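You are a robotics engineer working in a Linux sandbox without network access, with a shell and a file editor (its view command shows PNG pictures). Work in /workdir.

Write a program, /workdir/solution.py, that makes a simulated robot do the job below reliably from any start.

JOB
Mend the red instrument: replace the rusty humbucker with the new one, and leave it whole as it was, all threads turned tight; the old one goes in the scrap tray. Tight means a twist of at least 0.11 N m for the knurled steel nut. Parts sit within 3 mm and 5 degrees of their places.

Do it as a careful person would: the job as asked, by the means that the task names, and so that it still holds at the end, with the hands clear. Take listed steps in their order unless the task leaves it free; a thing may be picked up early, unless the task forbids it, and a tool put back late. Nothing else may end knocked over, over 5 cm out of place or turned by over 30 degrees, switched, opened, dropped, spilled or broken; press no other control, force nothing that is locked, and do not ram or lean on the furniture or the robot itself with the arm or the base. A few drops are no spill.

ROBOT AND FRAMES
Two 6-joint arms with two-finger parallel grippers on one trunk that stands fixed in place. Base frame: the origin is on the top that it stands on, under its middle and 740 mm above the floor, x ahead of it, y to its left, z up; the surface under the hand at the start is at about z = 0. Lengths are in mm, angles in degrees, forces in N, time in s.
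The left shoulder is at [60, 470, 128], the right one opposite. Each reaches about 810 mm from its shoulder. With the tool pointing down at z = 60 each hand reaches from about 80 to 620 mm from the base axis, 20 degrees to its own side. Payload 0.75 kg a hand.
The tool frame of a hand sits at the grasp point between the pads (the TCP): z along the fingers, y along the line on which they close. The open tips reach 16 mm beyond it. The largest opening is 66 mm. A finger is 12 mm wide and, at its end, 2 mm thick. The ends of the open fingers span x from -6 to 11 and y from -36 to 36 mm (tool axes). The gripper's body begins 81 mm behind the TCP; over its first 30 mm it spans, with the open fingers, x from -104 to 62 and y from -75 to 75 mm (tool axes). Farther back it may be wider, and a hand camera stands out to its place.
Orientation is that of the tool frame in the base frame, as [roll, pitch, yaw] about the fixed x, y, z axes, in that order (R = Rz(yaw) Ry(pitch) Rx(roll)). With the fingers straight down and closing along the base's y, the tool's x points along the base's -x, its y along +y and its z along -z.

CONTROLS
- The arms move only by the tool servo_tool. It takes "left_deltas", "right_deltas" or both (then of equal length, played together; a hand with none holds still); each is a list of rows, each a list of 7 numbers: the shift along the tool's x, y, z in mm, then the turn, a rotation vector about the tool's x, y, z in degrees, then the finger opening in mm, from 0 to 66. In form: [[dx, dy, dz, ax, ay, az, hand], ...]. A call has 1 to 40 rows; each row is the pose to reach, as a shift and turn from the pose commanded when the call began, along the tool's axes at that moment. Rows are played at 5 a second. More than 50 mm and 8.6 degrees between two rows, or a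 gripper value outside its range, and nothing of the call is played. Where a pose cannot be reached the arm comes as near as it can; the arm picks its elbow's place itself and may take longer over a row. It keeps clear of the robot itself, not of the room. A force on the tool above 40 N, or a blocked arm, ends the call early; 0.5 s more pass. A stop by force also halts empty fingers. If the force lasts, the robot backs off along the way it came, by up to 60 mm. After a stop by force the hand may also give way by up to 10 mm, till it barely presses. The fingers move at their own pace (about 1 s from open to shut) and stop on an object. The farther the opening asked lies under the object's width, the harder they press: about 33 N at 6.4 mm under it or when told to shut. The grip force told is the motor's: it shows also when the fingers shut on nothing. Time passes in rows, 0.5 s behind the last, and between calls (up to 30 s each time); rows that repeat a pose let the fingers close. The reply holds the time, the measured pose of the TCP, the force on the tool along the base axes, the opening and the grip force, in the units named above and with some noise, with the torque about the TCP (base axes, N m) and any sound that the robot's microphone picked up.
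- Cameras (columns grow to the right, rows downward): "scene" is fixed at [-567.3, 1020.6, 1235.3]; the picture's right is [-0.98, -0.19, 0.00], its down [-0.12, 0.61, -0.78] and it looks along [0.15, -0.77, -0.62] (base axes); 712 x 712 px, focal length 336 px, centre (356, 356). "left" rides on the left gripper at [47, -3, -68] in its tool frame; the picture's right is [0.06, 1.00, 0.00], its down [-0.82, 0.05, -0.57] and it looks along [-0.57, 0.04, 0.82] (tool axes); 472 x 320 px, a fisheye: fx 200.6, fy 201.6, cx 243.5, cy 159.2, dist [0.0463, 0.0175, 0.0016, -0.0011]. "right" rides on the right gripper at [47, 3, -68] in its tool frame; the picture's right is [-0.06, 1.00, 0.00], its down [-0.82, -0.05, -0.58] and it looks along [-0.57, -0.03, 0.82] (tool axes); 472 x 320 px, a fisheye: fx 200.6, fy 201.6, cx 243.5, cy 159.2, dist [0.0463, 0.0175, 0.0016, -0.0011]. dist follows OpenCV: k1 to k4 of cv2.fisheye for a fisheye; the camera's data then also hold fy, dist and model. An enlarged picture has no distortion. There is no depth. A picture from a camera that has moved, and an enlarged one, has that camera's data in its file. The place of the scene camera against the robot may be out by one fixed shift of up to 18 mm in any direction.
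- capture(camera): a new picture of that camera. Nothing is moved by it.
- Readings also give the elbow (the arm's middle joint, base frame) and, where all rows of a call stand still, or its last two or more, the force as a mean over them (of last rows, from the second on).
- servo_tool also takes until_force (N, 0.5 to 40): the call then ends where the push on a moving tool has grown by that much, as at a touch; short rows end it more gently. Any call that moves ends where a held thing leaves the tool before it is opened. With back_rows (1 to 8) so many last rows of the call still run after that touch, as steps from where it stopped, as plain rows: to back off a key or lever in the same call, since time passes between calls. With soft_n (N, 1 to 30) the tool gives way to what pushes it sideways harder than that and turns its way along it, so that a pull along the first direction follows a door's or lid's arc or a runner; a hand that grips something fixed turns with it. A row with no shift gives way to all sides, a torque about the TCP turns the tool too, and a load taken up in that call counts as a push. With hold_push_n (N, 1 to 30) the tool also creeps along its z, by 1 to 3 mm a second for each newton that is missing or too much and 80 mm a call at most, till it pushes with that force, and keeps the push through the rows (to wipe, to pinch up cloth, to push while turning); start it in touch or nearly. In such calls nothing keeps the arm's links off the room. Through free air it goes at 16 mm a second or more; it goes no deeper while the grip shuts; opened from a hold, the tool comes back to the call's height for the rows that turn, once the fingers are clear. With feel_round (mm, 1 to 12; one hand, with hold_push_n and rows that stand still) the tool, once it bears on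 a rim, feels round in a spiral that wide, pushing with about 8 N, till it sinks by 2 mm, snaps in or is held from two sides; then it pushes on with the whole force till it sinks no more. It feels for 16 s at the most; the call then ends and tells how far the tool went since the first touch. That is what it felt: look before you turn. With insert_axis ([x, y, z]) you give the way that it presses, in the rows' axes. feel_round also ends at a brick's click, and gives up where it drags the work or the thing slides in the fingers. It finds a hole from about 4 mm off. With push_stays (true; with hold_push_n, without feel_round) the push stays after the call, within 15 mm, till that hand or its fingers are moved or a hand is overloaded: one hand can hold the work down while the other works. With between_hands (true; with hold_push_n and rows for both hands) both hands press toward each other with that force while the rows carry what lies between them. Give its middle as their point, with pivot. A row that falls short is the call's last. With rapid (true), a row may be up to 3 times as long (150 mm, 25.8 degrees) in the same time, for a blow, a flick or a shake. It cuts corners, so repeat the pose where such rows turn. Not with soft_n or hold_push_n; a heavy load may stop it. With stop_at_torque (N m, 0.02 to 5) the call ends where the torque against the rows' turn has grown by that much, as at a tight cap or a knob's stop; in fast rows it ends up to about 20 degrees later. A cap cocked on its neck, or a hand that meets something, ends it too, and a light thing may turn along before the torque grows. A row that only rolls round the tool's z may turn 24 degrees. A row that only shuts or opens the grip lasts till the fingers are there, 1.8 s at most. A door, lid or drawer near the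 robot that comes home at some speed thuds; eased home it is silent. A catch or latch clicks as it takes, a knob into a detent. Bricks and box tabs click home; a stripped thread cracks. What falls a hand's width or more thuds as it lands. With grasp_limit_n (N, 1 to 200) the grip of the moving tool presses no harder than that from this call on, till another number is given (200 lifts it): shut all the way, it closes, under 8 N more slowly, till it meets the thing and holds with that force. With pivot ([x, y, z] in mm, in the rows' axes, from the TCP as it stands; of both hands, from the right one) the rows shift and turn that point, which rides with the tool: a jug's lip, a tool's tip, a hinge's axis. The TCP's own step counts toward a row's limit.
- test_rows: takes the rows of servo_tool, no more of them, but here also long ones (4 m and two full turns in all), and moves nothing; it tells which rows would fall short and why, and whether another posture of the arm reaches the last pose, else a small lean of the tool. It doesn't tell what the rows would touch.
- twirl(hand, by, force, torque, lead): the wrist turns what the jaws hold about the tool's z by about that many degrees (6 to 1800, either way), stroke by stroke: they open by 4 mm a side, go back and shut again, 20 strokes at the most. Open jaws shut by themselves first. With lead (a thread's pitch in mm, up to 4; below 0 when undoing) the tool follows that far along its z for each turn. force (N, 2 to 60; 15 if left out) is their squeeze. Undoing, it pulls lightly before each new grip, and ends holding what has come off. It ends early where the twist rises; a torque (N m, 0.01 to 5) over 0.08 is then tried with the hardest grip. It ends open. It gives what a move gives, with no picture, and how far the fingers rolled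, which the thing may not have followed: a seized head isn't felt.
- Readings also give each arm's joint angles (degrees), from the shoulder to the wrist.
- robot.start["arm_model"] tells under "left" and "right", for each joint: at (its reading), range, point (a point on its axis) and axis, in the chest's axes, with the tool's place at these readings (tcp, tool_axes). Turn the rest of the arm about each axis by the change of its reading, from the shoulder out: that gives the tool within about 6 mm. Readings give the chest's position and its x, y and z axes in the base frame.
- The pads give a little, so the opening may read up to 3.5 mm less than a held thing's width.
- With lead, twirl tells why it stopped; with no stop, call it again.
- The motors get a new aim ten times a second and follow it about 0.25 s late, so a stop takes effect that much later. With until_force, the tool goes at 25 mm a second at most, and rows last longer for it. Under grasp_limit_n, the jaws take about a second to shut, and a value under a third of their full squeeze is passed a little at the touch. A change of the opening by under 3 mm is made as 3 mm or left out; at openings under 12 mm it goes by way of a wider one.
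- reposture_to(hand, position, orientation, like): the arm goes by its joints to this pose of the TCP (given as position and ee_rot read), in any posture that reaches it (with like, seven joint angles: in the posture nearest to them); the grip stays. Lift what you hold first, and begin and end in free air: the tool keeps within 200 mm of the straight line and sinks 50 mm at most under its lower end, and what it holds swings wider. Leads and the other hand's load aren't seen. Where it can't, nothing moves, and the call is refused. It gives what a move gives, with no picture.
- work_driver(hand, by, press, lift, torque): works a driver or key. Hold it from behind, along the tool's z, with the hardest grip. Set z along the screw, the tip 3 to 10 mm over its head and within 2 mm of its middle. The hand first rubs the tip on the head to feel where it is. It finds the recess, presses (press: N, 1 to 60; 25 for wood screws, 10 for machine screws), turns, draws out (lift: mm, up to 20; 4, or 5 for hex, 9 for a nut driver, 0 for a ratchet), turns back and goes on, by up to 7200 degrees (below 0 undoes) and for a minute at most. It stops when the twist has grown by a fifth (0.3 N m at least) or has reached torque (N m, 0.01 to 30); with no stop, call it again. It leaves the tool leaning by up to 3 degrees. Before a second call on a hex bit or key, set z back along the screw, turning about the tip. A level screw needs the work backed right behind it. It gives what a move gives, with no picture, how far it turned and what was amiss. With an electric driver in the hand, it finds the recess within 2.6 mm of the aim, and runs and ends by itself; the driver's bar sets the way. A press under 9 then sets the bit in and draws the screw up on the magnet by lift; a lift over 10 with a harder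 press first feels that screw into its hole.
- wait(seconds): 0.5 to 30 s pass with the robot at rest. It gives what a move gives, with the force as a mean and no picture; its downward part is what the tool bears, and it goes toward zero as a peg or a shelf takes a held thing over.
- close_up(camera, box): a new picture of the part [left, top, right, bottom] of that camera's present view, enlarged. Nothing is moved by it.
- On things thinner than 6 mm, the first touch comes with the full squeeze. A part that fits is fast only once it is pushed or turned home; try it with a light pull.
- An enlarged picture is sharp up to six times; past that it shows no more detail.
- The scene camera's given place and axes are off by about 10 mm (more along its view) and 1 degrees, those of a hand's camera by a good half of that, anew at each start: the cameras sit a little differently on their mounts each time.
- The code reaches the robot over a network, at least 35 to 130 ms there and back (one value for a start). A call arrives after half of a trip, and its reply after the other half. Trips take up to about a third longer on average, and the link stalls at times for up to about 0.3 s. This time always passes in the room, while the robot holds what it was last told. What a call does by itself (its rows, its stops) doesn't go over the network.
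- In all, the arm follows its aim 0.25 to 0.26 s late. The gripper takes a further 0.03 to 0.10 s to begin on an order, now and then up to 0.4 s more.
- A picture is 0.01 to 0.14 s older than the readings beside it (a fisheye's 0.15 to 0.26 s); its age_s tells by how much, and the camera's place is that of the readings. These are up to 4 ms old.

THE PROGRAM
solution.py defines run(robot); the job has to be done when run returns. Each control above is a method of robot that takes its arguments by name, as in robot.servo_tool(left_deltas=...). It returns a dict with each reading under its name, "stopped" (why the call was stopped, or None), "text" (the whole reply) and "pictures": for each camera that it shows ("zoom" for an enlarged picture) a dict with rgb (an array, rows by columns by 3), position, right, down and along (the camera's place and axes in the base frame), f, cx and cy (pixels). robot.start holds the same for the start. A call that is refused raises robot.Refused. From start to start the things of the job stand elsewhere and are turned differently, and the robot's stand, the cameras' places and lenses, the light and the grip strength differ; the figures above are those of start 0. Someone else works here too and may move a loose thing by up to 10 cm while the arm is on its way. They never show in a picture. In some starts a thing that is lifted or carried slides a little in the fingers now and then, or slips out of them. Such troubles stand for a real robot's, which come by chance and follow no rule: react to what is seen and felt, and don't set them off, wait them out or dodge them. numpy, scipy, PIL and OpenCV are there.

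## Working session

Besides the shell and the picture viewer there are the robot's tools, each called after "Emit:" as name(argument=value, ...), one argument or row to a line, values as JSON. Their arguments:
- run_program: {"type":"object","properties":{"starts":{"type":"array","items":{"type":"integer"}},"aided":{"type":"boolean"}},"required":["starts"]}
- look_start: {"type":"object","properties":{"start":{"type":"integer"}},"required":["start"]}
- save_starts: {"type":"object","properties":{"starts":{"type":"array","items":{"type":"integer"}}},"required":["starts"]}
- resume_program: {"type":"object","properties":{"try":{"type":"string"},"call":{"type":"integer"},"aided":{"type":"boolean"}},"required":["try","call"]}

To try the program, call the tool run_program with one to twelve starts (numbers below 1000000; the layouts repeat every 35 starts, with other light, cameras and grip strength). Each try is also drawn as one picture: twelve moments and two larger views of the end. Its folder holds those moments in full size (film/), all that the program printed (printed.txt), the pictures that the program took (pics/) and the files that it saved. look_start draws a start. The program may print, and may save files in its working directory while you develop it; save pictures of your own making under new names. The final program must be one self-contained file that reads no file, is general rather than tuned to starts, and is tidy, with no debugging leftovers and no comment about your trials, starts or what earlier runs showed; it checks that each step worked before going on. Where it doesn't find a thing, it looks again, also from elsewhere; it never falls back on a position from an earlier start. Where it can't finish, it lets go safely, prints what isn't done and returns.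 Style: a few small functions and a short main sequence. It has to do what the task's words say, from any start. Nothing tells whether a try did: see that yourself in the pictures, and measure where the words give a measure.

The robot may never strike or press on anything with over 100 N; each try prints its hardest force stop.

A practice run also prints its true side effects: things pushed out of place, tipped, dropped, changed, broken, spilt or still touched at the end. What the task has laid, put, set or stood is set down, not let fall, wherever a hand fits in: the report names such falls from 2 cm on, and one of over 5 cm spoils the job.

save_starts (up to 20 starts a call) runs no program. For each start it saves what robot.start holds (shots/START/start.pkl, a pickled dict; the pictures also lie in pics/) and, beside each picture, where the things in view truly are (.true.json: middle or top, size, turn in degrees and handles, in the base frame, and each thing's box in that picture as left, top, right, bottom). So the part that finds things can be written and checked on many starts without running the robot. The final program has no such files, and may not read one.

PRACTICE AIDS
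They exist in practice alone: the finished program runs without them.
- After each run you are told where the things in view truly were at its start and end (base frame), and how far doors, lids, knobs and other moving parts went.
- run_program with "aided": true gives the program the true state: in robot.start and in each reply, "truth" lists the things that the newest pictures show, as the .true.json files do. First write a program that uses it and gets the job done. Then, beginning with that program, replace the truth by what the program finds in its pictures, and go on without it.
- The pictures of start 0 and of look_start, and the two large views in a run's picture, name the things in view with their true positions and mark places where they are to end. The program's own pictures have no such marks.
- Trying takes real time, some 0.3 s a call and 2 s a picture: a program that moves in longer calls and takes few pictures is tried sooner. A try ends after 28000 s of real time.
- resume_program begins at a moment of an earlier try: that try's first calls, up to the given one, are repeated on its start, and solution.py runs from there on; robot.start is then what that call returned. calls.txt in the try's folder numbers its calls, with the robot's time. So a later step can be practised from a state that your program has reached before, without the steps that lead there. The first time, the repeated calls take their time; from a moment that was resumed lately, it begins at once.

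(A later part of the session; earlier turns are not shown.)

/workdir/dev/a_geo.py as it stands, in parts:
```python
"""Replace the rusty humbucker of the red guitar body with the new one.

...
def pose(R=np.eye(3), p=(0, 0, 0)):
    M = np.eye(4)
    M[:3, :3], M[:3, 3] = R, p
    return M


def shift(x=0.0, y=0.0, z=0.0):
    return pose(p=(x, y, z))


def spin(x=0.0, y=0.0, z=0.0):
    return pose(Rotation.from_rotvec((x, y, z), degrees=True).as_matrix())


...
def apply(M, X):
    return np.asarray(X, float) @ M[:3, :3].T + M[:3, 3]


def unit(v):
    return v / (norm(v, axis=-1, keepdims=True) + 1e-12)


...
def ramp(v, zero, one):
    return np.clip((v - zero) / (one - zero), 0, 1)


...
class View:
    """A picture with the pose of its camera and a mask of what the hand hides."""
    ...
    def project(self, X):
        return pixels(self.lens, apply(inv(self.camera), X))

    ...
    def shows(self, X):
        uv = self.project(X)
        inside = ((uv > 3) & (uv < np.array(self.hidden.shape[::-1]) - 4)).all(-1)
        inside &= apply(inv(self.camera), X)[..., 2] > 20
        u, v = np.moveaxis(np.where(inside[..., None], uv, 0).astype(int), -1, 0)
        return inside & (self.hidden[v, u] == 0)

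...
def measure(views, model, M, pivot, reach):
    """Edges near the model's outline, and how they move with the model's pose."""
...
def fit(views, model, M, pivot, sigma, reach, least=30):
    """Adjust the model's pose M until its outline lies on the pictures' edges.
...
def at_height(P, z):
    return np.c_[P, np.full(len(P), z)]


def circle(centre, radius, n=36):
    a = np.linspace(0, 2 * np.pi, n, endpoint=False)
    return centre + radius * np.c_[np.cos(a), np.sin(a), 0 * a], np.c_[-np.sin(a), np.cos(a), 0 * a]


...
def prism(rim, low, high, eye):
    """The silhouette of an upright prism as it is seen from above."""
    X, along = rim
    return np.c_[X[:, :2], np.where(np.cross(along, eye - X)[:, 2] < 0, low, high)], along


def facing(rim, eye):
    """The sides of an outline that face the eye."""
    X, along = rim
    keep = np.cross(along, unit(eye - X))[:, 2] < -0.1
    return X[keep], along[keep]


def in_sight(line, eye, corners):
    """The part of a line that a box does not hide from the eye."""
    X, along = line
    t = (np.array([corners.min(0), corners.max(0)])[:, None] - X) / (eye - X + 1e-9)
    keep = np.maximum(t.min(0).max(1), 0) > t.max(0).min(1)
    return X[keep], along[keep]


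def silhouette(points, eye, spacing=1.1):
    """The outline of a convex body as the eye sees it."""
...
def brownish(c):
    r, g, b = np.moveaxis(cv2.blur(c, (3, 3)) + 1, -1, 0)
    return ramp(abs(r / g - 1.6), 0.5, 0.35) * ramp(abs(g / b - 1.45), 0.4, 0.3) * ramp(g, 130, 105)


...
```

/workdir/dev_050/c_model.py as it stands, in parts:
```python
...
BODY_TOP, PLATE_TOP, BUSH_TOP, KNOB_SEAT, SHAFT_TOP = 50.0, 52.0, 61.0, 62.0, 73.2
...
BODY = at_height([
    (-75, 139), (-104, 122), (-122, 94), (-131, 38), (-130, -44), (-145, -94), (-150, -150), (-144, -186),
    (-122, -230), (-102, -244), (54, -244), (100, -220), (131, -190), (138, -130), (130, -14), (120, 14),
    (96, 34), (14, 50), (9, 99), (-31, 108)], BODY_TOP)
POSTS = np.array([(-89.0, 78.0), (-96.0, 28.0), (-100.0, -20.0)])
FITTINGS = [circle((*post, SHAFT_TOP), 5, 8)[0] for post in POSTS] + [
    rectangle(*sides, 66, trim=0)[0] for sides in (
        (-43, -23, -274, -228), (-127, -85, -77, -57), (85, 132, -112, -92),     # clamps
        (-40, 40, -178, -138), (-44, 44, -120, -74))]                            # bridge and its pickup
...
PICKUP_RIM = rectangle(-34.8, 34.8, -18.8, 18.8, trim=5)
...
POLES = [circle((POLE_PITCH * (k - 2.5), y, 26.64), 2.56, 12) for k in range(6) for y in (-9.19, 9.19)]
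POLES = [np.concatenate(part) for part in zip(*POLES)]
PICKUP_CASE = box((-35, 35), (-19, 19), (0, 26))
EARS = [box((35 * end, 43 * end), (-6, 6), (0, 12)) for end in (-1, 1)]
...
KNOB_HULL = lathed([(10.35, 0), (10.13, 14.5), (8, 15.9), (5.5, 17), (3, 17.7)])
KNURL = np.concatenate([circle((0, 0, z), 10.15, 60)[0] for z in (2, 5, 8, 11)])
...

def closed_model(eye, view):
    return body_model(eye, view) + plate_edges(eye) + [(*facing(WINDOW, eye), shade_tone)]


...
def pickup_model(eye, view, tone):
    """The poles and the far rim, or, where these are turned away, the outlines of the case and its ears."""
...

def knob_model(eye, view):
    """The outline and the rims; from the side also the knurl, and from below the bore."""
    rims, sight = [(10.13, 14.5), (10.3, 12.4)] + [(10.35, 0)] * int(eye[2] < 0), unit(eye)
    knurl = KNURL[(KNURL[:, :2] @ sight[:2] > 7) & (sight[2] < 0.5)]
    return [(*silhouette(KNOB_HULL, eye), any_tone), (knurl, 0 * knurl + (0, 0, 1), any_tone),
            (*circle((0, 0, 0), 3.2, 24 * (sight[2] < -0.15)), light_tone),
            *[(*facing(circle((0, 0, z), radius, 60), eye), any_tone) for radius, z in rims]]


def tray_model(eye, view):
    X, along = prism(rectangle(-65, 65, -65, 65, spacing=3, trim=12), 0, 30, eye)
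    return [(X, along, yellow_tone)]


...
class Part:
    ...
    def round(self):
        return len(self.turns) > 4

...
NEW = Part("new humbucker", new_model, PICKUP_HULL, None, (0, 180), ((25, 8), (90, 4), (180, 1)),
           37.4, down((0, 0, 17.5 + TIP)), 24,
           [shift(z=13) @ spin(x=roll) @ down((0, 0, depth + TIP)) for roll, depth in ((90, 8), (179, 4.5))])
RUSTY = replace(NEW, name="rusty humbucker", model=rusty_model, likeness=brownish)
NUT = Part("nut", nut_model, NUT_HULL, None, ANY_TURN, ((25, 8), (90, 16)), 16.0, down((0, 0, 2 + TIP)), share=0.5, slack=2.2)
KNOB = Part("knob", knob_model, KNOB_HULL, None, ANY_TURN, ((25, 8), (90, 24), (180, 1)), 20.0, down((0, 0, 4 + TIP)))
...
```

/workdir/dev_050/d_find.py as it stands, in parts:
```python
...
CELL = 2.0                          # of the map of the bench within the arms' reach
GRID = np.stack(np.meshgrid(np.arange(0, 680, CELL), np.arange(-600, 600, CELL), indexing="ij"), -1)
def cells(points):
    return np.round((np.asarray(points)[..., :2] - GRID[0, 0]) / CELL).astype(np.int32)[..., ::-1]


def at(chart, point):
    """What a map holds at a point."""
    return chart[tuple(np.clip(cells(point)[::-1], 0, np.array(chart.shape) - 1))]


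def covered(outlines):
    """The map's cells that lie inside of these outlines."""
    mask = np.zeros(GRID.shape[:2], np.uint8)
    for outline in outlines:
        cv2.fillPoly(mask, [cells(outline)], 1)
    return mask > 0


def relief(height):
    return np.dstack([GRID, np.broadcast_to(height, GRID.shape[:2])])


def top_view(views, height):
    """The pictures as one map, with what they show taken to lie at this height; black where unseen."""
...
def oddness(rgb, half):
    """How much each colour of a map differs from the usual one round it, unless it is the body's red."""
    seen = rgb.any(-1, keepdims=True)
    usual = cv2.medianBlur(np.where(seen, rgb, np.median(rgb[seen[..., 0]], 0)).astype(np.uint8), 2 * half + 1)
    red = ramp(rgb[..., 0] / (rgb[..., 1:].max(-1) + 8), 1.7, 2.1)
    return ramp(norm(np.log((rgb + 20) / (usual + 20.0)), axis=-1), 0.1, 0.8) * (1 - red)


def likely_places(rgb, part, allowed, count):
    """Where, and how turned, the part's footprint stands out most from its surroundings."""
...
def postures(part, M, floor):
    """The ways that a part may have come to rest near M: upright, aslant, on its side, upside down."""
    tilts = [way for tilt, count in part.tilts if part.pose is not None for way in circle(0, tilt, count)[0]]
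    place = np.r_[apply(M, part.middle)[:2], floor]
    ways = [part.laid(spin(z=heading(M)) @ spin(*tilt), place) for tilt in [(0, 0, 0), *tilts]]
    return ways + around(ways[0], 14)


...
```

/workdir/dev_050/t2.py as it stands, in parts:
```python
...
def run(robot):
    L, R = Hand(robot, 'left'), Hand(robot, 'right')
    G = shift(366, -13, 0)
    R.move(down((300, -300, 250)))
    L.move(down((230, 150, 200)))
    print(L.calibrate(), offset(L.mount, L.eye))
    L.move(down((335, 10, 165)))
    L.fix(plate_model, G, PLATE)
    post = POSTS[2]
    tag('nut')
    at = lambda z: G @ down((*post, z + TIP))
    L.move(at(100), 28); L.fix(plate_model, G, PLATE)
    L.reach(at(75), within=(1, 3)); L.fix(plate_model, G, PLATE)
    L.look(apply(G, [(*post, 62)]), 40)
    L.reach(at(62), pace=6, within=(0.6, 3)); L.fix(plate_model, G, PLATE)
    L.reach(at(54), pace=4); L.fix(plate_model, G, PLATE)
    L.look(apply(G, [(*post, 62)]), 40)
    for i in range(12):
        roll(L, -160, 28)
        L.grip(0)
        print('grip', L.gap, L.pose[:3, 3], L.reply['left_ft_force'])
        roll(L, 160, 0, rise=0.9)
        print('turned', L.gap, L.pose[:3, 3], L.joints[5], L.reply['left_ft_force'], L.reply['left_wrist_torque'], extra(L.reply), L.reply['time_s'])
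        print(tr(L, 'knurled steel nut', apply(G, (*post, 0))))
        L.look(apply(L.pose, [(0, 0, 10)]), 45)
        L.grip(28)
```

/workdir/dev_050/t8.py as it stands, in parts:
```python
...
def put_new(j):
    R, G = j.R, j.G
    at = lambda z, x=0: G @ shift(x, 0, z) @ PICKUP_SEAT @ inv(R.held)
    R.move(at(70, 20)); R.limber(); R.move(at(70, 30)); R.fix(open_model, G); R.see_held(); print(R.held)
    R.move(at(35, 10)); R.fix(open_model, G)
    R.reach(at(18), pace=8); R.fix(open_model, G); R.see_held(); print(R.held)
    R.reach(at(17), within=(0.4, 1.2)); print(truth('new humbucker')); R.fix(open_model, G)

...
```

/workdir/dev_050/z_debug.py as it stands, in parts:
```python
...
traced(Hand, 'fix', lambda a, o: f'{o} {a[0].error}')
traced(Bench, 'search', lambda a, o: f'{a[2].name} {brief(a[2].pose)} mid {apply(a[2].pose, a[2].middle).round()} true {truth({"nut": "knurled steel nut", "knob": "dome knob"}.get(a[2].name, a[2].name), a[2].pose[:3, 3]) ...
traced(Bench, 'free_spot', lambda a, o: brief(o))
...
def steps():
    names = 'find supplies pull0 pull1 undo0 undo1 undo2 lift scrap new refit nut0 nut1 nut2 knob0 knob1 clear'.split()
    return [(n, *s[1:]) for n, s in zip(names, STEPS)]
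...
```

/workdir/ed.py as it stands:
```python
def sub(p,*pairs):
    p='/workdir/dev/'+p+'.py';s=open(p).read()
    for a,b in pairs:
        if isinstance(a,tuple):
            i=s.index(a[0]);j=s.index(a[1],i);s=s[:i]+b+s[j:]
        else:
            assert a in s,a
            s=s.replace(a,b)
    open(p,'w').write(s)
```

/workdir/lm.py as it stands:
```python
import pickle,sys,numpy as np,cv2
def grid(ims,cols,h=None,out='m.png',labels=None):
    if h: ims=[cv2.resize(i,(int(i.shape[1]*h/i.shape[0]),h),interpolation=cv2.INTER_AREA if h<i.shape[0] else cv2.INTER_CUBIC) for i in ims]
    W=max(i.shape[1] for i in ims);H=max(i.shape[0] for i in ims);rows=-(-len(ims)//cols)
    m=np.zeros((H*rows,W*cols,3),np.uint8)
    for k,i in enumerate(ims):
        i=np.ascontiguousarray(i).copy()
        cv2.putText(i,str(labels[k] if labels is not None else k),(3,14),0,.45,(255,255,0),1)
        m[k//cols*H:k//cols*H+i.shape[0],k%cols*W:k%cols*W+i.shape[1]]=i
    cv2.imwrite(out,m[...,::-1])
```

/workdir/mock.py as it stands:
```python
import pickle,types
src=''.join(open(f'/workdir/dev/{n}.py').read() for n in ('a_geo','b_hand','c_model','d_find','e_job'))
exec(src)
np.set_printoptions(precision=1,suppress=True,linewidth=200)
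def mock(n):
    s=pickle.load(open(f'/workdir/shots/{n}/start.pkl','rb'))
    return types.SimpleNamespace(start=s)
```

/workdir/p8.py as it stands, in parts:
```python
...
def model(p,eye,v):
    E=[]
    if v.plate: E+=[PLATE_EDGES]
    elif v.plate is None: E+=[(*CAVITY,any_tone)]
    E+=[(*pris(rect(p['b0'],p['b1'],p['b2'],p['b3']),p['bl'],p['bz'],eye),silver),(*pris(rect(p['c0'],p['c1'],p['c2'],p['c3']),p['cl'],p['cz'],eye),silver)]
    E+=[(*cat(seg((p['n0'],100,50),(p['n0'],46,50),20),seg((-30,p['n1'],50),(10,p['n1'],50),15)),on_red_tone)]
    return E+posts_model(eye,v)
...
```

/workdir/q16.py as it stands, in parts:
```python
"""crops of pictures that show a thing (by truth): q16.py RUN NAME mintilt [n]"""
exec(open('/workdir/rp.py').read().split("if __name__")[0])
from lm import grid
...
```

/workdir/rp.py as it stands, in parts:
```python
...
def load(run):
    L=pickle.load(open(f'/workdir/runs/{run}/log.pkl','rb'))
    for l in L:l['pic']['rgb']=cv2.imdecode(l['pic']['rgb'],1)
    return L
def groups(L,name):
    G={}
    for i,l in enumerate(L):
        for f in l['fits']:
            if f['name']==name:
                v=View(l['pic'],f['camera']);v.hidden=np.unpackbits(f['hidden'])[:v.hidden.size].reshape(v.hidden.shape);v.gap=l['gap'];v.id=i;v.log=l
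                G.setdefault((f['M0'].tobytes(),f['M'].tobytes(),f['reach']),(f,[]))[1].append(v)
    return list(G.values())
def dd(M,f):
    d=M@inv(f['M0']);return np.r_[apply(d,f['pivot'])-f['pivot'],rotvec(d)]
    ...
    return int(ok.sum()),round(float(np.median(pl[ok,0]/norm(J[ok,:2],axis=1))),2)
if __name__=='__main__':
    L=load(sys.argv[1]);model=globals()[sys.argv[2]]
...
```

```bash
cd /workdir; python3 - <<'E'
from ed import sub
sub('a_geo',(('def brownish(c):','def yellow_tone'),'''def brownish(c):
    r, g, b = np.moveaxis(cv2.blur(c, (3, 3)) + 1, -1, 0)
    return ramp(abs(r / g - 1.55), 0.5, 0.38) * ramp(abs(g / b - 1.4), 0.38, 0.28) * ramp(g, 170, 140)


def blackish(c):
    return ramp(c.max(-1), 140, 110) * ramp(c.max(-1) / (c.min(-1) + 5), 1.7, 1.4)


'''))
sub('c_model',(('def pickup_model','def nut_model'),'''def pickup_model(eye, pole_tone, colour):
    """The poles and the far rim, or, where these are turned away, the outlines of the case and its brass ears."""
    if unit(eye - (0, 0, 26))[2] < 0.25:
        return [(*silhouette(PICKUP_CASE, eye, 2.2), lambda inside, _: colour(inside)),
                *[(*in_sight(silhouette(ear, eye), eye, PICKUP_CASE), yellow_tone) for ear in EARS]]
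    X, along = prism(PICKUP_RIM, 0, 25.9, eye)
    return [(*POLES, pole_tone), (X[X[:, 2] > 0], along[X[:, 2] > 0], any_tone)]


def new_model(eye, view):
    return pickup_model(eye, light_tone, blackish)


def rusty_model(eye, view):
    return pickup_model(eye, shade_tone, brownish)


'''),("(*circle((0, 0, 0), 3.2, 24 * (sight[2] < -0.15)), light_tone)","(*circle((0, 0, 0), 3.5, 36 * (sight[2] < -0.15)), any_tone)"))
E
cat > q17.py <<'E'
"""offline search evaluation: q17.py PART 'code' RUNS.. -> q17.pkl with every fit"""
exec(open('/workdir/rp.py').read().split("if __name__")[0])
from multiprocessing import Pool
def things(l):
    T=l['truth'] or [];return T['things'] if isinstance(T,dict) else T
P,TN={'knob':(KNOB,'dome knob'),'nut':(NUT,'knurled steel nut'),'new':(NEW,'new humbucker'),'rusty':(RUSTY,'rusty humbucker')}[sys.argv[1]]
TILT=10;exec(sys.argv[2]);J=[];LL={}
for run in sys.argv[3:]:
    L=LL[run]=load(run);G=None
    for i,l in enumerate(L):
        for f in l['fits']:
            if f['name'] in('closed_model','open_model') and l['tag']!='find':G=f['M0']
        if len(l['fits'])>9 and l['fits'][0]['name']==P.model.__name__ and l['fits'][0]['sigma'][0]==8 and l['tag']!='supplies':J.append((run,i,G))
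def job(a):
    run,i,G=a;l=LL[run][i];f=l['fits'][0];v=View(l['pic'],f['camera']);v.hidden=np.unpackbits(f['hidden'])[:v.hidden.size].reshape(v.hidden.shape)
    part=replace(P,pose=np.eye(4));floor=covered([apply(G,BODY)])*BODY_TOP;R=[]
    T=[t for t in things(l) if t['name']==TN];M=f['M0']
    for k,W in enumerate(postures(part,M,at(floor,apply(M,part.middle)))):
        dist=norm(M[:3,3]-v.camera[:3,3]);m=part.fit(v,W,(8,8,8,TILT,TILT,TILT if part.round else max(TILT,9)),12+24*v.lens['f']/dist)
        mid=apply(m.pose,part.middle);tl=np.degrees(np.arccos(m.pose[2,2].clip(-1,1)))
        t=min(T,key=lambda t:norm(t['centre'][:2]-mid[:2]),default=None)
        d=999 if t is None else norm(t['centre'][:2]-mid[:2])
        R.append(dict(run=run,i=i,k=k,ev=m.evidence,share=m.share,n=m.count,mid=mid,tilt=tl,M=m.pose,d=d,ttilt=t and t['tilt'],tz=t and t['centre'][2],gap=apply(m.pose,part.hull)[:,2].min()-at(floor,mid),scale=v.lens['f']/dist))
    return R
J=J[::max(1,len(J)//140)]
R=Pool(2).map(job,J);pickle.dump(R,open(f'/workdir/q17_{sys.argv[1]}.pkl','wb'));print(len(R))
E
cat > q18.py <<'E'
import pickle,sys,numpy as np
np.set_printoptions(precision=1,suppress=True,linewidth=200)
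R=pickle.load(open(f'/workdir/q17_{sys.argv[1]}.pkl','rb'));N=int(sys.argv[2])
ok=lambda r:r['d']<15 and abs(r['tilt']-r['ttilt'])<14
sh=lambda r:f"{r['run'][-7:]} {r['i']} k{r['k']} ev {r['ev']:.1f} sh {r['share']:.2f} n{r['n']} tilt {r['tilt']:.0f} gap {r['gap']:.0f} d {r['d']:.0f} sc {r['scale']:.1f}"
A=[];B=[]
for P in R:
    good=max([r for r in P if ok(r)],key=lambda r:r['ev'],default=None);bad=max([r for r in P if not ok(r)],key=lambda r:r['ev'],default=None)
    if good and good['ev']>.8:A.append((good,bad))
    else:B.append(bad)
print('true',len(A),np.percentile([g['ev'] for g,b in A],[0,10,25,50,90]),'margin',np.percentile([g['ev']-b['ev'] for g,b in A if b],[0,10,25,50]),'false',len(B),np.percentile([b['ev'] for b in B],[50,90,100]))
for g,b in sorted(A,key=lambda a:a[0]['ev']-(a[1]['ev'] if a[1] else 0))[:N]:print(' T',sh(g),'|',b and sh(b)[8:])
for b in sorted(B,key=lambda b:-b['ev'])[:N]:print(' F',sh(b),b['mid'],b['ttilt'])
E
export OMP_NUM_THREADS=1; time python3 q17.py new '' 050_start12 050_start21 050_start25 050_start30 050_start32 050_start34; python3 q18.py new 10;  time python3 q17.py knob '' $(ls runs | grep 050_);python3 q18.py knob 10
```

```text
141
true 10 [6.2 6.2 7.4 7.8 8.1] margin [5.3 5.4 5.4 5.6] false 131 [-1.2  0.4  2.4]
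 T start25 65 k0 ev 6.2 sh 1.00 n128 tilt 0 gap 1 d 7 sc 2.0 | 65 k12 ev 0.9 sh 0.55 n85 tilt 91 gap -2 d 13 sc 2.0
 T start34 72 k0 ev 7.8 sh 1.00 n202 tilt 0 gap 1 d 3 sc 1.7 | 72 k11 ev 2.4 sh 0.65 n155 tilt 92 gap -14 d 2 sc 1.7
 T start25 107 k0 ev 7.8 sh 1.00 n202 tilt 1 gap 0 d 4 sc 2.2 | 107 k11 ev 2.4 sh 0.64 n152 tilt 86 gap -15 d 5 sc 2.2
 T start30 139 k0 ev 8.1 sh 1.00 n218 tilt 0 gap 1 d 11 sc 2.1 | 139 k13 ev 2.6 sh 0.66 n155 tilt 178 gap -6 d 10 sc 2.1
 T start30 140 k0 ev 8.1 sh 1.00 n218 tilt 1 gap 0 d 11 sc 2.1 | 140 k13 ev 2.6 sh 0.66 n155 tilt 178 gap -6 d 10 sc 2.1
 T start25 106 k0 ev 7.8 sh 1.00 n202 tilt 1 gap 0 d 5 sc 2.2 | 106 k13 ev 2.1 sh 0.62 n158 tilt 176 gap -3 d 5 sc 2.2
 T start34 71 k16 ev 7.8 sh 1.00 n202 tilt 0 gap 1 d 3 sc 1.9 | 71 k13 ev 2.1 sh 0.61 n158 tilt 178 gap -3 d 3 sc 1.9
 T start25 66 k0 ev 6.2 sh 1.00 n128 tilt 0 gap 1 d 8 sc 1.9 | 66 k13 ev 0.2 sh 0.47 n131 tilt 169 gap -10 d 14 sc 1.9
 T start21 105 k6 ev 7.4 sh 1.00 n183 tilt 1 gap -4 d 4 sc 2.0 | 105 k13 ev 0.8 sh 0.51 n146 tilt 179 gap -6 d 4 sc 2.0
 T start21 104 k0 ev 7.4 sh 1.00 n183 tilt 1 gap -4 d 4 sc 2.0 | 104 k13 ev 0.6 sh 0.50 n145 tilt 178 gap -5 d 4 sc 2.0
 F start34 91 k13 ev 2.4 sh 0.64 n154 tilt 179 gap 1 d 145 sc 1.8 [ 355.8 -110.7   64.7] 0
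 F start34 92 k13 ev 2.3 sh 0.64 n154 tilt 179 gap 1 d 145 sc 1.8 [ 355.7 -110.7   64.7] 0
 F start34 115 k13 ev 1.8 sh 0.59 n158 tilt 177 gap -1 d 145 sc 1.9 [ 354.8 -107.7   63.8] 0
 F start34 104 k13 ev 1.4 sh 0.56 n158 tilt 177 gap -2 d 146 sc 1.8 [ 355.6 -108.2   62.8] 0
 F start34 116 k13 ev 1.4 sh 0.56 n158 tilt 179 gap 1 d 146 sc 1.9 [ 355.6 -107.    64.4] 0
 F start34 103 k13 ev 1.4 sh 0.56 n159 tilt 175 gap -3 d 144 sc 1.8 [ 354.1 -108.6   62.7] 0
 F start30 212 k19 ev 1.3 sh 0.54 n218 tilt 1 gap -18 d 223 sc 1.7 [ 369.6 -161.    45.3] 0
 F start12 191 k10 ev 1.2 sh 0.62 n48 tilt 93 gap 0 d 100 sc 0.8 [ 339.9 -128.3   93.4] 0
 F start30 213 k18 ev 1.0 sh 0.52 n218 tilt 2 gap -19 d 223 sc 1.7 [ 369.1 -160.6   45.5] 0
 F start25 90 k10 ev 0.9 sh 0.55 n93 tilt 107 gap 1 d 8 sc 1.7 [ 240.7 -284.9   42.6] 0
143
true 42 [3.5 3.6 3.8 5.  5.4] margin [-1.1 -0.7  0.   1.2] false 101 [0.  2.1 4. ]
 T start32 53 k35 ev 3.6 sh 0.81 n96 tilt 0 gap 1 d 3 sc 3.9 | 53 k33 ev 4.6 sh 0.82 n159 tilt 178 gap -5 d 2 sc 3.9
 T start12 32 k0 ev 3.5 sh 0.80 n99 tilt 1 gap -0 d 3 sc 3.9 | 32 k6 ev 4.2 sh 1.00 n59 tilt 17 gap -9 d 6 sc 3.9
 T start12 68 k1 ev 3.6 sh 0.80 n105 tilt 1 gap 1 d 2 sc 4.0 | 68 k6 ev 4.3 sh 1.00 n60 tilt 21 gap -12 d 7 sc 4.0
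 T start12 33 k37 ev 3.6 sh 0.81 n99 tilt 1 gap -0 d 3 sc 4.0 | 33 k6 ev 4.2 sh 1.00 n59 tilt 17 gap -10 d 5 sc 4.0
 T start12 48 k6 ev 3.6 sh 0.80 n108 tilt 2 gap 3 d 4 sc 2.7 | 48 k2 ev 4.3 sh 1.00 n60 tilt 24 gap -13 d 12 sc 2.7
 T start32 52 k1 ev 3.6 sh 0.82 n94 tilt 0 gap 1 d 3 sc 3.8 | 52 k33 ev 4.2 sh 0.79 n151 tilt 178 gap -5 d 2 sc 3.8
 T start12 59 k41 ev 3.7 sh 0.82 n103 tilt 1 gap 1 d 1 sc 4.2 | 59 k5 ev 4.3 sh 1.00 n60 tilt 19 gap -12 d 6 sc 4.2
 T start12 49 k0 ev 3.6 sh 0.80 n108 tilt 2 gap 4 d 4 sc 2.6 | 49 k1 ev 4.1 sh 0.98 n60 tilt 24 gap -13 d 11 sc 2.6
 T start30 110 k0 ev 3.7 sh 0.83 n98 tilt 1 gap 0 d 7 sc 3.0 | 110 k8 ev 4.2 sh 1.00 n59 tilt 16 gap -7 d 8 sc 3.0
 T start12 69 k35 ev 3.9 sh 0.83 n105 tilt 1 gap 1 d 2 sc 4.2 | 69 k5 ev 4.3 sh 1.00 n60 tilt 21 gap -12 d 7 sc 4.2
 F start30 54 k36 ev 4.0 sh 0.84 n103 tilt 1 gap 2 d 8 sc 3.7 [246.2 217.8  11.3] 180
 F start22 134 k0 ev 3.6 sh 0.80 n109 tilt 3 gap -8 d 11 sc 0.9 [291.8 -17.8  51.6] 180
 F start22 133 k37 ev 3.4 sh 0.78 n108 tilt 2 gap -8 d 11 sc 0.9 [291.7 -17.7  51.6] 180
 F start22 138 k12 ev 3.2 sh 0.67 n215 tilt 89 gap -8 d 77 sc 0.9 [361.8 -18.5  52.8] 180
 F start22 137 k39 ev 2.9 sh 0.71 n122 tilt 2 gap 14 d 62 sc 1.0 [341.5  17.7  73.3] 180
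 F start22 76 k33 ev 2.8 sh 0.67 n169 tilt 173 gap -13 d 26 sc 3.0 [283.   16.8  46.3] 180
 F start22 114 k12 ev 2.8 sh 0.74 n93 tilt 123 gap -5 d 14 sc 2.9 [298.6 -10.5  56.9] 180
 F start22 65 k34 ev 2.6 sh 0.71 n101 tilt 9 gap -10 d 29 sc 3.9 [279.3  19.6  50.8] 180
 F start22 72 k35 ev 2.4 sh 0.76 n58 tilt 20 gap -6 d 19 sc 2.6 [271.8 -23.2  56.2] 180
 F start22 94 k33 ev 2.3 sh 0.64 n137 tilt 174 gap 1 d 33 sc 4.0 [274.9  22.   60.5] 180
real	1m9.213s
user	2m6.130s
sys	0m0.912s

real	2m27.311s
user	4m40.924s
sys	0m0.971s
```

```bash
cd /workdir; cat > q19.py <<'E'
"""q19.py PART start:i:k ... overlays of offline fits (green = matched, red = not); k=-1 raw"""
exec(open('/workdir/rp.py').read().split("if __name__")[0])
from lm import grid
P={'knob':KNOB,'nut':NUT,'new':NEW,'rusty':RUSTY}[sys.argv[1]];R=[r for p in pickle.load(open(f'/workdir/q17_{sys.argv[1]}.pkl','rb')) for r in p];ims=[];lab=[];LL={}
for a in sys.argv[2:]:
    s,i,k=a.split(':');i=int(i);k=int(k)
    r=max([r for r in R if r['run'].endswith('start'+s) and r['i']==i and (r['k']==k or k<0)],key=lambda r:r['ev'])
    if r['run'] not in LL:LL[r['run']]=load(r['run'])
    l=LL[r['run']][i];v=View(l['pic'],l['fits'][0]['camera']);M=r['M']
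    uv=v.project(apply(M,P.hull));rad=int(min(235,np.ptp(uv,axis=0).max()*.6+6));u0=((uv.min(0)+uv.max(0))/2-rad).astype(int).clip(0,472-2*rad);z=300/(2*rad)
    im=cv2.resize(l['pic']['rgb'][u0[1]:u0[1]+2*rad,u0[0]:u0[0]+2*rad],(300,300),interpolation=cv2.INTER_CUBIC)
    if k>=0:
        X=np.concatenate([apply(M,e[0]) for e in P.model(apply(inv(M),v.camera[:3,3]),v)]);X=X[v.shows(X)]
        J,pl,w=measure([v],P.model,M,M[:3,3],2);ok=((abs(pl)<np.maximum(1.2,.2*norm(J[:,:3],axis=1,keepdims=True)))&(w>.2)).any(1)
        for p,o in zip((v.project(X)-u0+.5)*z-.5,ok):cv2.circle(im,tuple((p*16).round().astype(int)),20,(0,255,0) if o else (255,0,0),-1,cv2.LINE_AA,4)
    ims.append(im);lab.append(f"{a} ev{r['ev']:.1f} t{r['tilt']:.0f}/{r['ttilt']}")
grid(ims,4,300,labels=lab)
E
rm -f m.png; python3 q19.py knob 32:53:-1 32:53:35 32:53:33 12:32:0 30:54:-1 30:54:36 30:54:33 12:32:6 22:134:-1 22:134:0 22:138:12 22:76:33
```

```text
(no output)
```

View /workdir/m.png

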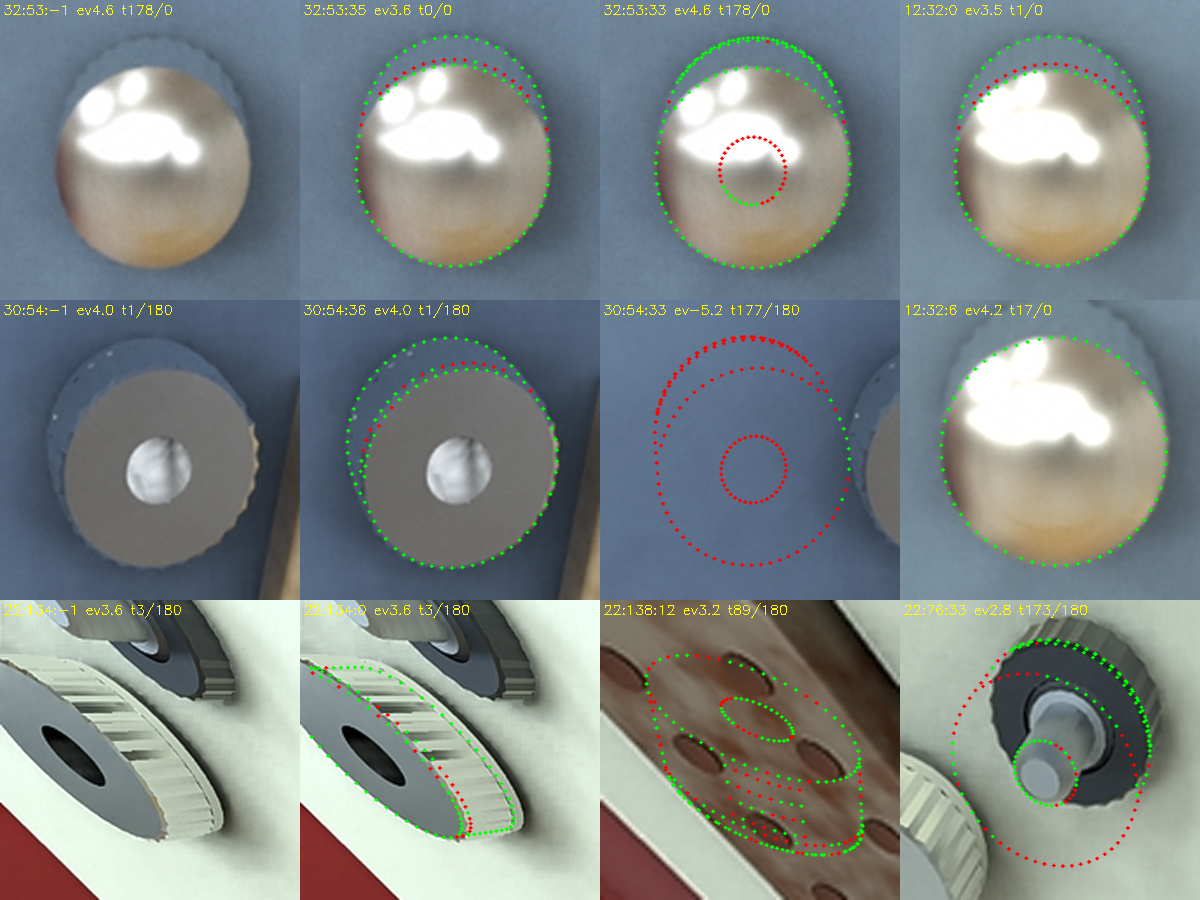

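```bash
cd /workdir; python3 - <<'E'
from ed import sub
sub('c_model',(('def knob_model','def tray_model'),'''def knob_model(eye, view):
    """The outline and the near rim; from the side also the knurl, and from below the bore."""
    sight = unit(eye - (0, 0, 9))
    rims = [rim for rim, shown in (((10.13, 14.5), sight[2] > -0.3), ((10.3, 12.4), abs(sight[2]) < 0.6),
                                   ((10.35, 0), sight[2] < -0.15)) if shown]
    knurl = KNURL[(KNURL[:, :2] @ sight[:2] > 7) & (abs(sight[2]) < 0.5)]
    return [(*silhouette(KNOB_HULL, eye), any_tone), (knurl, 0 * knurl + (0, 0, 1), any_tone),
            (*circle((0, 0, 0), 3.5, 36 * (sight[2] < -0.25)), any_tone),
            *[(*facing(circle((0, 0, z), radius, 60), eye), any_tone) for radius, z in rims]]


'''))
s=open('q17.py').read()
s=s.replace("""    for k,W in enumerate(postures(part,M,at(floor,apply(M,part.middle)))):
""","""    for rep in range(2):
      if rep:
        b=max(R,key=lambda r:r['ev']);M=b['M']
        if b['ev']<1.9:break
      for k,W in enumerate(postures(part,M,at(floor,apply(M,part.middle))),100*rep):
""")
open('q17.py','w').write(s)
E
cat > q20.py <<'E'
"""refit the ordinary (non-search) fits of a model: q20.py MODEL RUNS"""
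exec(open('/workdir/rp.py').read().split("if __name__")[0])
model=globals()[sys.argv[1]];D=[]
for run in sys.argv[2:]:
    for l in load(run):
        if len(l['fits'])==1 and l['fits'][0]['name']==sys.argv[1]:
            f=l['fits'][0];v=View(l['pic'],f['camera']);v.hidden=np.unpackbits(f['hidden'])[:v.hidden.size].reshape(v.hidden.shape)
            m=fit([v],model,f['M0'],f['pivot'],f['sigma'],f['reach'])
            D.append([f['sigma'][0],f['share'],m.share,m.count,m.evidence,*(dd(m.pose,f)-dd(f['M'],f))[:5]])
D=np.array(D)
for s in np.unique(D[:,0]):
    d=D[D[:,0]==s];print(s,len(d),'old',np.percentile(d[:,1],[0,10,50]),'new',np.percentile(d[:,2],[0,10,50]),'n',np.percentile(d[:,3],[0,50]),'ev',np.percentile(d[:,4],[0,10,50]),'mean d',d[:,5:].mean(0),'max',abs(d[:,5:]).max(0))
E
export OMP_NUM_THREADS=1; RS=$(ls runs | grep 049_ | grep -v 'start12\|start29'); python3 q20.py knob_model $RS & python3 q20.py nut_model $RS > /tmp/nut.txt; wait; echo nut; cat /tmp/nut.txt; time python3 q17.py knob '' $(ls runs | grep 050_) 049_start12;python3 q18.py knob 10
```

```text
2.0 180 old [0.73 0.79 0.83] new [0.74 0.87 0.93] n [58. 63.] ev [2.3  3.31 3.9 ] mean d [ 0.04  0.01 -0.06  0.02  0.02] max [0.4  0.13 0.48 1.24 0.81]
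3.0 41 old [0.   0.81 0.85] new [0.   0.92 0.95] n [83. 85.] ev [-4.15  4.31  4.64] mean d [-0.02  0.    0.04 -0.07  0.08] max [0.42 0.49 0.31 0.72 0.65]
4.0 20 old [0.79 0.81 0.85] new [0.94 0.94 0.98] n [82. 83.] ev [4.43 4.5  4.79] mean d [-0.04 -0.01  0.05 -0.03  0.07] max [0.45 0.07 0.77 0.6  1.62]
9.0 42 old [0.01 0.86 0.92] new [0.01 0.91 0.96] n [78. 82.] ev [-3.94  4.11  4.67] mean d [-0.06 -0.01  0.12 -0.01 -0.25] max [0.76 0.17 2.01 0.69 2.58]
nut
2.0 286 old [0.57 0.7  0.8 ] new [0.68 0.8  0.9 ] n [84. 87.] ev [2.36 3.33 4.2 ] mean d [-0.   -0.    0.01 -0.01 -0.02] max [0.57 0.09 0.84 1.05 1.89]
3.0 31 old [0.03 0.55 0.68] new [0.02 0.72 0.8 ] n [105. 106.] ev [-4.42  2.75  3.62] mean d [-0.06  0.05  0.06 -0.11 -0.02] max [1.32 1.82 0.4  1.04 0.86]
4.0 30 old [0.59 0.6  0.68] new [0.71 0.72 0.79] n [105. 105.] ev [2.65 2.81 3.49] mean d [-0.02 -0.    0.02  0.01  0.08] max [0.17 0.11 0.3  1.35 0.75]
9.0 31 old [0.79 0.8  0.84] new [0.8  0.83 0.87] n [102. 104.] ev [3.51 3.91 4.24] mean d [-0.03 -0.01  0.11 -0.05  0.08] max [0.18 0.14 0.57 1.67 0.41]
146
true 31 [2.1 3.3 4.  4.5 5.1] margin [0.1 0.6 1.  2.2] false 115 [0.  1.1 2.4]
 T start30 125 k104 ev 4.3 sh 0.97 n69 tilt 3 gap 9 d 8 sc 4.4 | 125 k1 ev 4.2 sh 1.00 n58 tilt 26 gap 5 d 5 sc 4.3
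 T start30 55 k133 ev 5.1 sh 0.91 n124 tilt 177 gap -5 d 8 sc 3.7 | 55 k33 ev 4.8 sh 0.94 n98 tilt 165 gap -12 d 12 sc 3.6
 T start12 32 k1 ev 4.8 sh 0.98 n82 tilt 1 gap 0 d 3 sc 3.9 | 32 k6 ev 4.2 sh 1.00 n59 tilt 17 gap -10 d 6 sc 3.9
 T start30 71 k133 ev 5.4 sh 0.94 n124 tilt 174 gap 4 d 9 sc 4.7 | 71 k106 ev 4.8 sh 0.98 n83 tilt 5 gap 9 d 9 sc 4.7
 T start32 70 k2 ev 4.8 sh 0.98 n83 tilt 0 gap 13 d 2 sc 4.0 | 70 k35 ev 4.1 sh 0.98 n59 tilt 16 gap 12 d 2 sc 4.0
 T start12 129 k10 ev 2.1 sh 0.61 n185 tilt 95 gap -10 d 1 sc 3.3 | 129 k105 ev 1.3 sh 0.59 n86 tilt 22 gap -10 d 1 sc 3.3
 T start12 58 k5 ev 4.9 sh 0.99 n84 tilt 1 gap 1 d 1 sc 4.1 | 58 k6 ev 4.1 sh 0.98 n60 tilt 20 gap -11 d 6 sc 4.1
 T start12 117 k116 ev 3.1 sh 0.68 n185 tilt 90 gap 6 d 3 sc 4.4 | 117 k36 ev 2.2 sh 0.72 n67 tilt 8 gap -9 d 3 sc 4.1
 T start12 266 k114 ev 3.4 sh 0.71 n180 tilt 90 gap -1 d 3 sc 2.6 | 266 k0 ev 2.3 sh 0.69 n85 tilt 8 gap 3 d 3 sc 2.6
 T start12 402 k16 ev 2.5 sh 0.64 n179 tilt 89 gap 3 d 4 sc 3.3 | 402 k105 ev 1.3 sh 0.58 n89 tilt 24 gap -7 d 5 sc 3.6
 F start34 49 k0 ev 2.4 sh 0.74 n69 tilt 6 gap -16 d 51 sc 4.0 [274.1  66.   43.7] 0
 F start22 139 k108 ev 2.3 sh 0.62 n185 tilt 29 gap -3 d 88 sc 0.8 [345.5 -73.1  59.6] 180
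 F start12 260 k100 ev 2.2 sh 0.68 n94 tilt 11 gap -1 d 238 sc 1.0 [351.4  -7.5  59.5] 89
 F start12 304 k7 ev 2.0 sh 0.66 n94 tilt 33 gap 3 d 193 sc 1.6 [378.6  88.4  15.7] 89
 F start12 489 k14 ev 1.8 sh 0.58 n185 tilt 90 gap 8 d 163 sc 3.4 [207.2 347.8  18.4] 89
 F start21 80 k4 ev 1.7 sh 0.63 n92 tilt 22 gap -9 d 84 sc 1.1 [264.1  18.7  53.5] 79
 F start12 374 k15 ev 1.5 sh 0.56 n179 tilt 89 gap 6 d 163 sc 3.4 [207.1 347.8  16.9] 89
 F start12 316 k34 ev 1.4 sh 0.69 n35 tilt 2 gap 2 d 93 sc 3.5 [266.2 260.   11.7] 89
 F start12 455 k38 ev 1.4 sh 0.67 n39 tilt 6 gap -49 d 108 sc 3.6 [293.  113.   11.3] 89
 F start12 211 k5 ev 1.3 sh 0.62 n60 tilt 43 gap -46 d 190 sc 1.6 [376.7  89.5  17.6] 89
real	2m40.192s
user	4m54.330s
sys	0m2.498s
```

```bash
cd /workdir; cat > q21.py <<'E'
"""rank of the true place among the candidates: q21.py PART RUNS (builds cache), variants inside"""
exec(open('/workdir/rp.py').read().split("if __name__")[0])
def things(l):
    T=l['truth'] or [];return T['things'] if isinstance(T,dict) else T
P,TN={'knob':(KNOB,'dome knob'),'nut':(NUT,'knurled steel nut'),'new':(NEW,'new humbucker'),'rusty':(RUSTY,'rusty humbucker')}[sys.argv[1]]
C=[];lens=pickle.load(open('shots/12/start.pkl','rb'))['pictures']['left']
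for run in sys.argv[2:]:
    L=load(run);gs={g[1][0].id:g for n in ('closed_model','open_model') for g in groups(L,n)};last=[]
    for i in sorted(gs):
        f,vs=gs[i];G=f['M0'];l=vs[0].log
        if l['tag']=='find' or l['pose'][2,3]<120:continue
        for v in vs:v.camera=((G@inv(f['M'])) if f['share']>.68 else np.eye(4))@v.camera
        floor=covered([apply(G,BODY)])*BODY_TOP;height=floor+.7*np.ptp(P.hull[:,2])
        T={tuple(t['centre']):t for v in vs for t in things(v.log) if t['name']==TN}
        shown=View(lens,l['pose']@l['eye']).shows(relief(height))
        for c,t in T.items():
            c=np.array(c,float)
            if min(norm(c[:2]-apply(G,(*p,0))[:2]) for p in [*POSTS,(0,0)])<8 or norm(c-l['pose'][:3,3])<45 or not any(v.shows(c[None])[0] for v in vs) or norm(c[:2]-l['pose'][:2,3])>260:continue
            if any(norm(c-a)<5 and norm(l['pose'][:3,3]-b)<30 for a,b in last):continue
            last.append((c,l['pose'][:3,3]))
            taken=covered([apply(G,top) for top in FITTINGS]+[circle(apply(G,(*p,0)),10)[0] for p in POSTS]+[circle(np.array(o),10)[0] for o in T if norm(np.array(o)-c)>5])
            C.append(dict(run=run,i=i,rgb=top_view(vs,height).astype(np.uint8),ok=shown&~taken,c=c,t=t['tilt'],G=G))
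pickle.dump(C,open(f'/workdir/q21_{sys.argv[1]}.pkl','wb'));print(len(C))
E
export OMP_NUM_THREADS=1; python3 q21.py knob $(ls runs | grep 050_) 049_start12 & python3 q21.py nut $(ls runs | grep 049_ | head -6); wait; python3 q21.py new $(ls runs | grep 050_) &  python3 q21.py rusty 049_start29 043_start27; wait
cat > q22.py <<'E'
exec(open('/workdir/mock.py').read())
import sys
def variant(rgb, part, allowed, count, mode):
    seen = rgb.any(-1).astype(np.float32)
    half = int(norm(part.footprint, axis=1).max() / CELL) + 8
    likeness = (part.likeness(rgb) if part.likeness else oddness(rgb, half)).astype(np.float32) * seen
    yaws = [0] if part.round else np.arange(0, 360 / len(part.turns), 10)
    scores = [];Y,X=np.mgrid[-half:half+1,-half:half+1]
    def mean(k):
        a,s=[cv2.filter2D(m, -1, k / k.sum(), borderType=cv2.BORDER_CONSTANT) for m in (likeness, seen)];return a/(s+.01),s
    for yaw in yaws:
        inside = np.zeros((2 * half + 1,) * 2, np.float32)
        outline = apply(spin(z=yaw), at_height(part.footprint, 0))[:, 1::-1] / CELL + half
        cv2.fillPoly(inside, [np.round(16 * outline).astype(np.int32)], 1, shift=4)
        ring = cv2.dilate(inside, np.ones((11, 11))) - cv2.dilate(inside, np.ones((3, 3)))
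        (a,shown),(b,ar)=mean(inside),mean(ring)
        Q=np.sort([mean(ring*q)[0] for q in (X>=abs(Y),-X>=abs(Y),Y>=abs(X),-Y>=abs(X))],0)
        b={0:b,1:Q[3],2:Q[2],3:(Q[2]+Q[3])/2,4:2*b,5:1.5*Q[2],6:3*b}[mode]
        scores.append((a-b) * ramp(shown, 0.4, 0.9) * (ar > 0.3))
    best, score = np.argmax(scores, 0), np.max(scores, 0) * allowed
    for _ in range(count):
        cell = np.unravel_index(score.argmax(), score.shape)
        if score[cell] < 0.03: return
        yield shift(*GRID[cell]) @ spin(z=yaws[best[cell]])
        score[norm(GRID - GRID[cell], axis=-1) < 0.7 * half * CELL] = 0
for nm,P in dict(knob=KNOB,nut=NUT,new=NEW,rusty=RUSTY).items():
    C=pickle.load(open(f'/workdir/q21_{nm}.pkl','rb'));C=C[::max(1,len(C)//(60 if P.round else 14))]
    for mode in map(int,sys.argv[1:]):
        rng=np.random.default_rng(0);R=[]
        for c in C:
            near=c['c'][:2]+rng.normal(0,45,2);allowed=c['ok']/(1+(norm(GRID-near,axis=-1)/120)**2)
            d=[norm(M[:2,3]-c['c'][:2]) for M in variant(c['rgb'].astype(np.float32),P,allowed,20,mode)]
            R.append(next((k for k,x in enumerate(d) if x<(14 if P.round else 25)),99))
        R=np.array(R);on=np.array([c['c'][2]>45 for c in C])
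        print(nm,mode,len(R),[round(float((R<k).mean()),2) for k in(1,3,8,14,20)],'on body',R[on].tolist()[:24])
E
python3 q22.py 0 2 3 4
```

```text
42
84
7
46
knob 0 84 [0.43, 0.6, 0.62, 0.64, 0.64] on body [0, 0, 1, 99, 12, 99, 99, 99, 99, 99, 99, 99, 6, 99, 99, 99, 99, 99, 11, 2]
knob 2 84 [0.4, 0.61, 0.62, 0.64, 0.64] on body [1, 0, 1, 99, 11, 99, 99, 99, 99, 99, 99, 99, 6, 99, 99, 99, 99, 99, 11, 1]
knob 3 84 [0.43, 0.62, 0.63, 0.63, 0.64] on body [1, 0, 1, 99, 99, 99, 99, 99, 99, 99, 99, 99, 3, 99, 99, 99, 99, 99, 16, 2]
knob 4 84 [0.48, 0.6, 0.63, 0.63, 0.64] on body [1, 0, 3, 99, 4, 99, 99, 99, 17, 99, 99, 99, 1, 99, 99, 99, 99, 99, 99, 6]
nut 0 42 [0.43, 0.52, 0.64, 0.71, 0.74] on body [5, 99, 14, 1, 99, 99, 0, 13, 99, 3, 9, 0, 5, 99]
nut 2 42 [0.38, 0.55, 0.67, 0.74, 0.79] on body [2, 99, 15, 1, 11, 99, 0, 5, 99, 3, 3, 1, 5, 15]
nut 3 42 [0.4, 0.52, 0.62, 0.64, 0.69] on body [8, 99, 99, 1, 99, 99, 0, 99, 99, 4, 16, 1, 4, 99]
nut 4 42 [0.48, 0.57, 0.64, 0.67, 0.69] on body [2, 99, 99, 1, 99, 99, 0, 99, 99, 2, 7, 13, 0, 99]
new 0 16 [0.69, 0.69, 0.69, 0.75, 0.75] on body [0, 12, 0]
new 2 16 [0.56, 0.69, 0.75, 0.75, 0.75] on body [1, 6, 0]
new 3 16 [0.69, 0.69, 0.69, 0.75, 0.75] on body [0, 9, 0]
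new 4 16 [0.62, 0.69, 0.69, 0.69, 0.69] on body [0, 99, 0]
rusty 0 7 [0.86, 0.86, 0.86, 0.86, 0.86] on body [0, 0, 0, 99, 0, 0, 0]
rusty 2 7 [0.86, 0.86, 0.86, 0.86, 0.86] on body [0, 0, 0, 99, 0, 0, 0]
rusty 3 7 [0.86, 0.86, 0.86, 0.86, 0.86] on body [0, 0, 0, 99, 0, 0, 0]
rusty 4 7 [0.86, 0.86, 0.86, 0.86, 0.86] on body [0, 0, 0, 99, 0, 0, 0]
```

```bash
cd /workdir; cat > q23.py <<'E'
exec(open('/workdir/q22.py').read().split("for nm,P in")[0])
from lm import grid
nm=sys.argv[1];P=dict(knob=KNOB,nut=NUT,new=NEW,rusty=RUSTY)[nm];C=pickle.load(open(f'/workdir/q21_{nm}.pkl','rb'));ims=[];lab=[];rng=np.random.default_rng(0)
for c in C:
    near=c['c'][:2]+rng.normal(0,45,2);allowed=c['ok']/(1+(norm(GRID-near,axis=-1)/120)**2)
    Ms=list(likely_places(c['rgb'].astype(np.float32),P,allowed,10));d=[norm(M[:2,3]-c['c'][:2]) for M in Ms]
    if min(d,default=99)>(14 if P.round else 25):
        u,v=cells(c['c']);u0,v0=max(u-33,0),max(v-33,0);im=(c['rgb']*(.6+.4*c['ok'][...,None])).astype(np.uint8)[v0:v0+66,u0:u0+66];im=cv2.resize(im,None,fx=3,fy=3)
        cv2.circle(im,((u-u0)*3,(v-v0)*3),24,(0,255,0),1)
        for M in Ms:cv2.circle(im,tuple(map(int,(cells(M[:2,3])-(u0,v0))*3)),3,(255,0,255),-1)
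        ims.append(im);lab.append(f"{c['run'][-2:]} {c['i']} z{c['c'][2]:.0f} t{c['t']}")
print(len(ims));grid(ims[:30],6,198,labels=lab[:30])
E
rm -f m.png; python3 q23.py knob
```

```text
32
```

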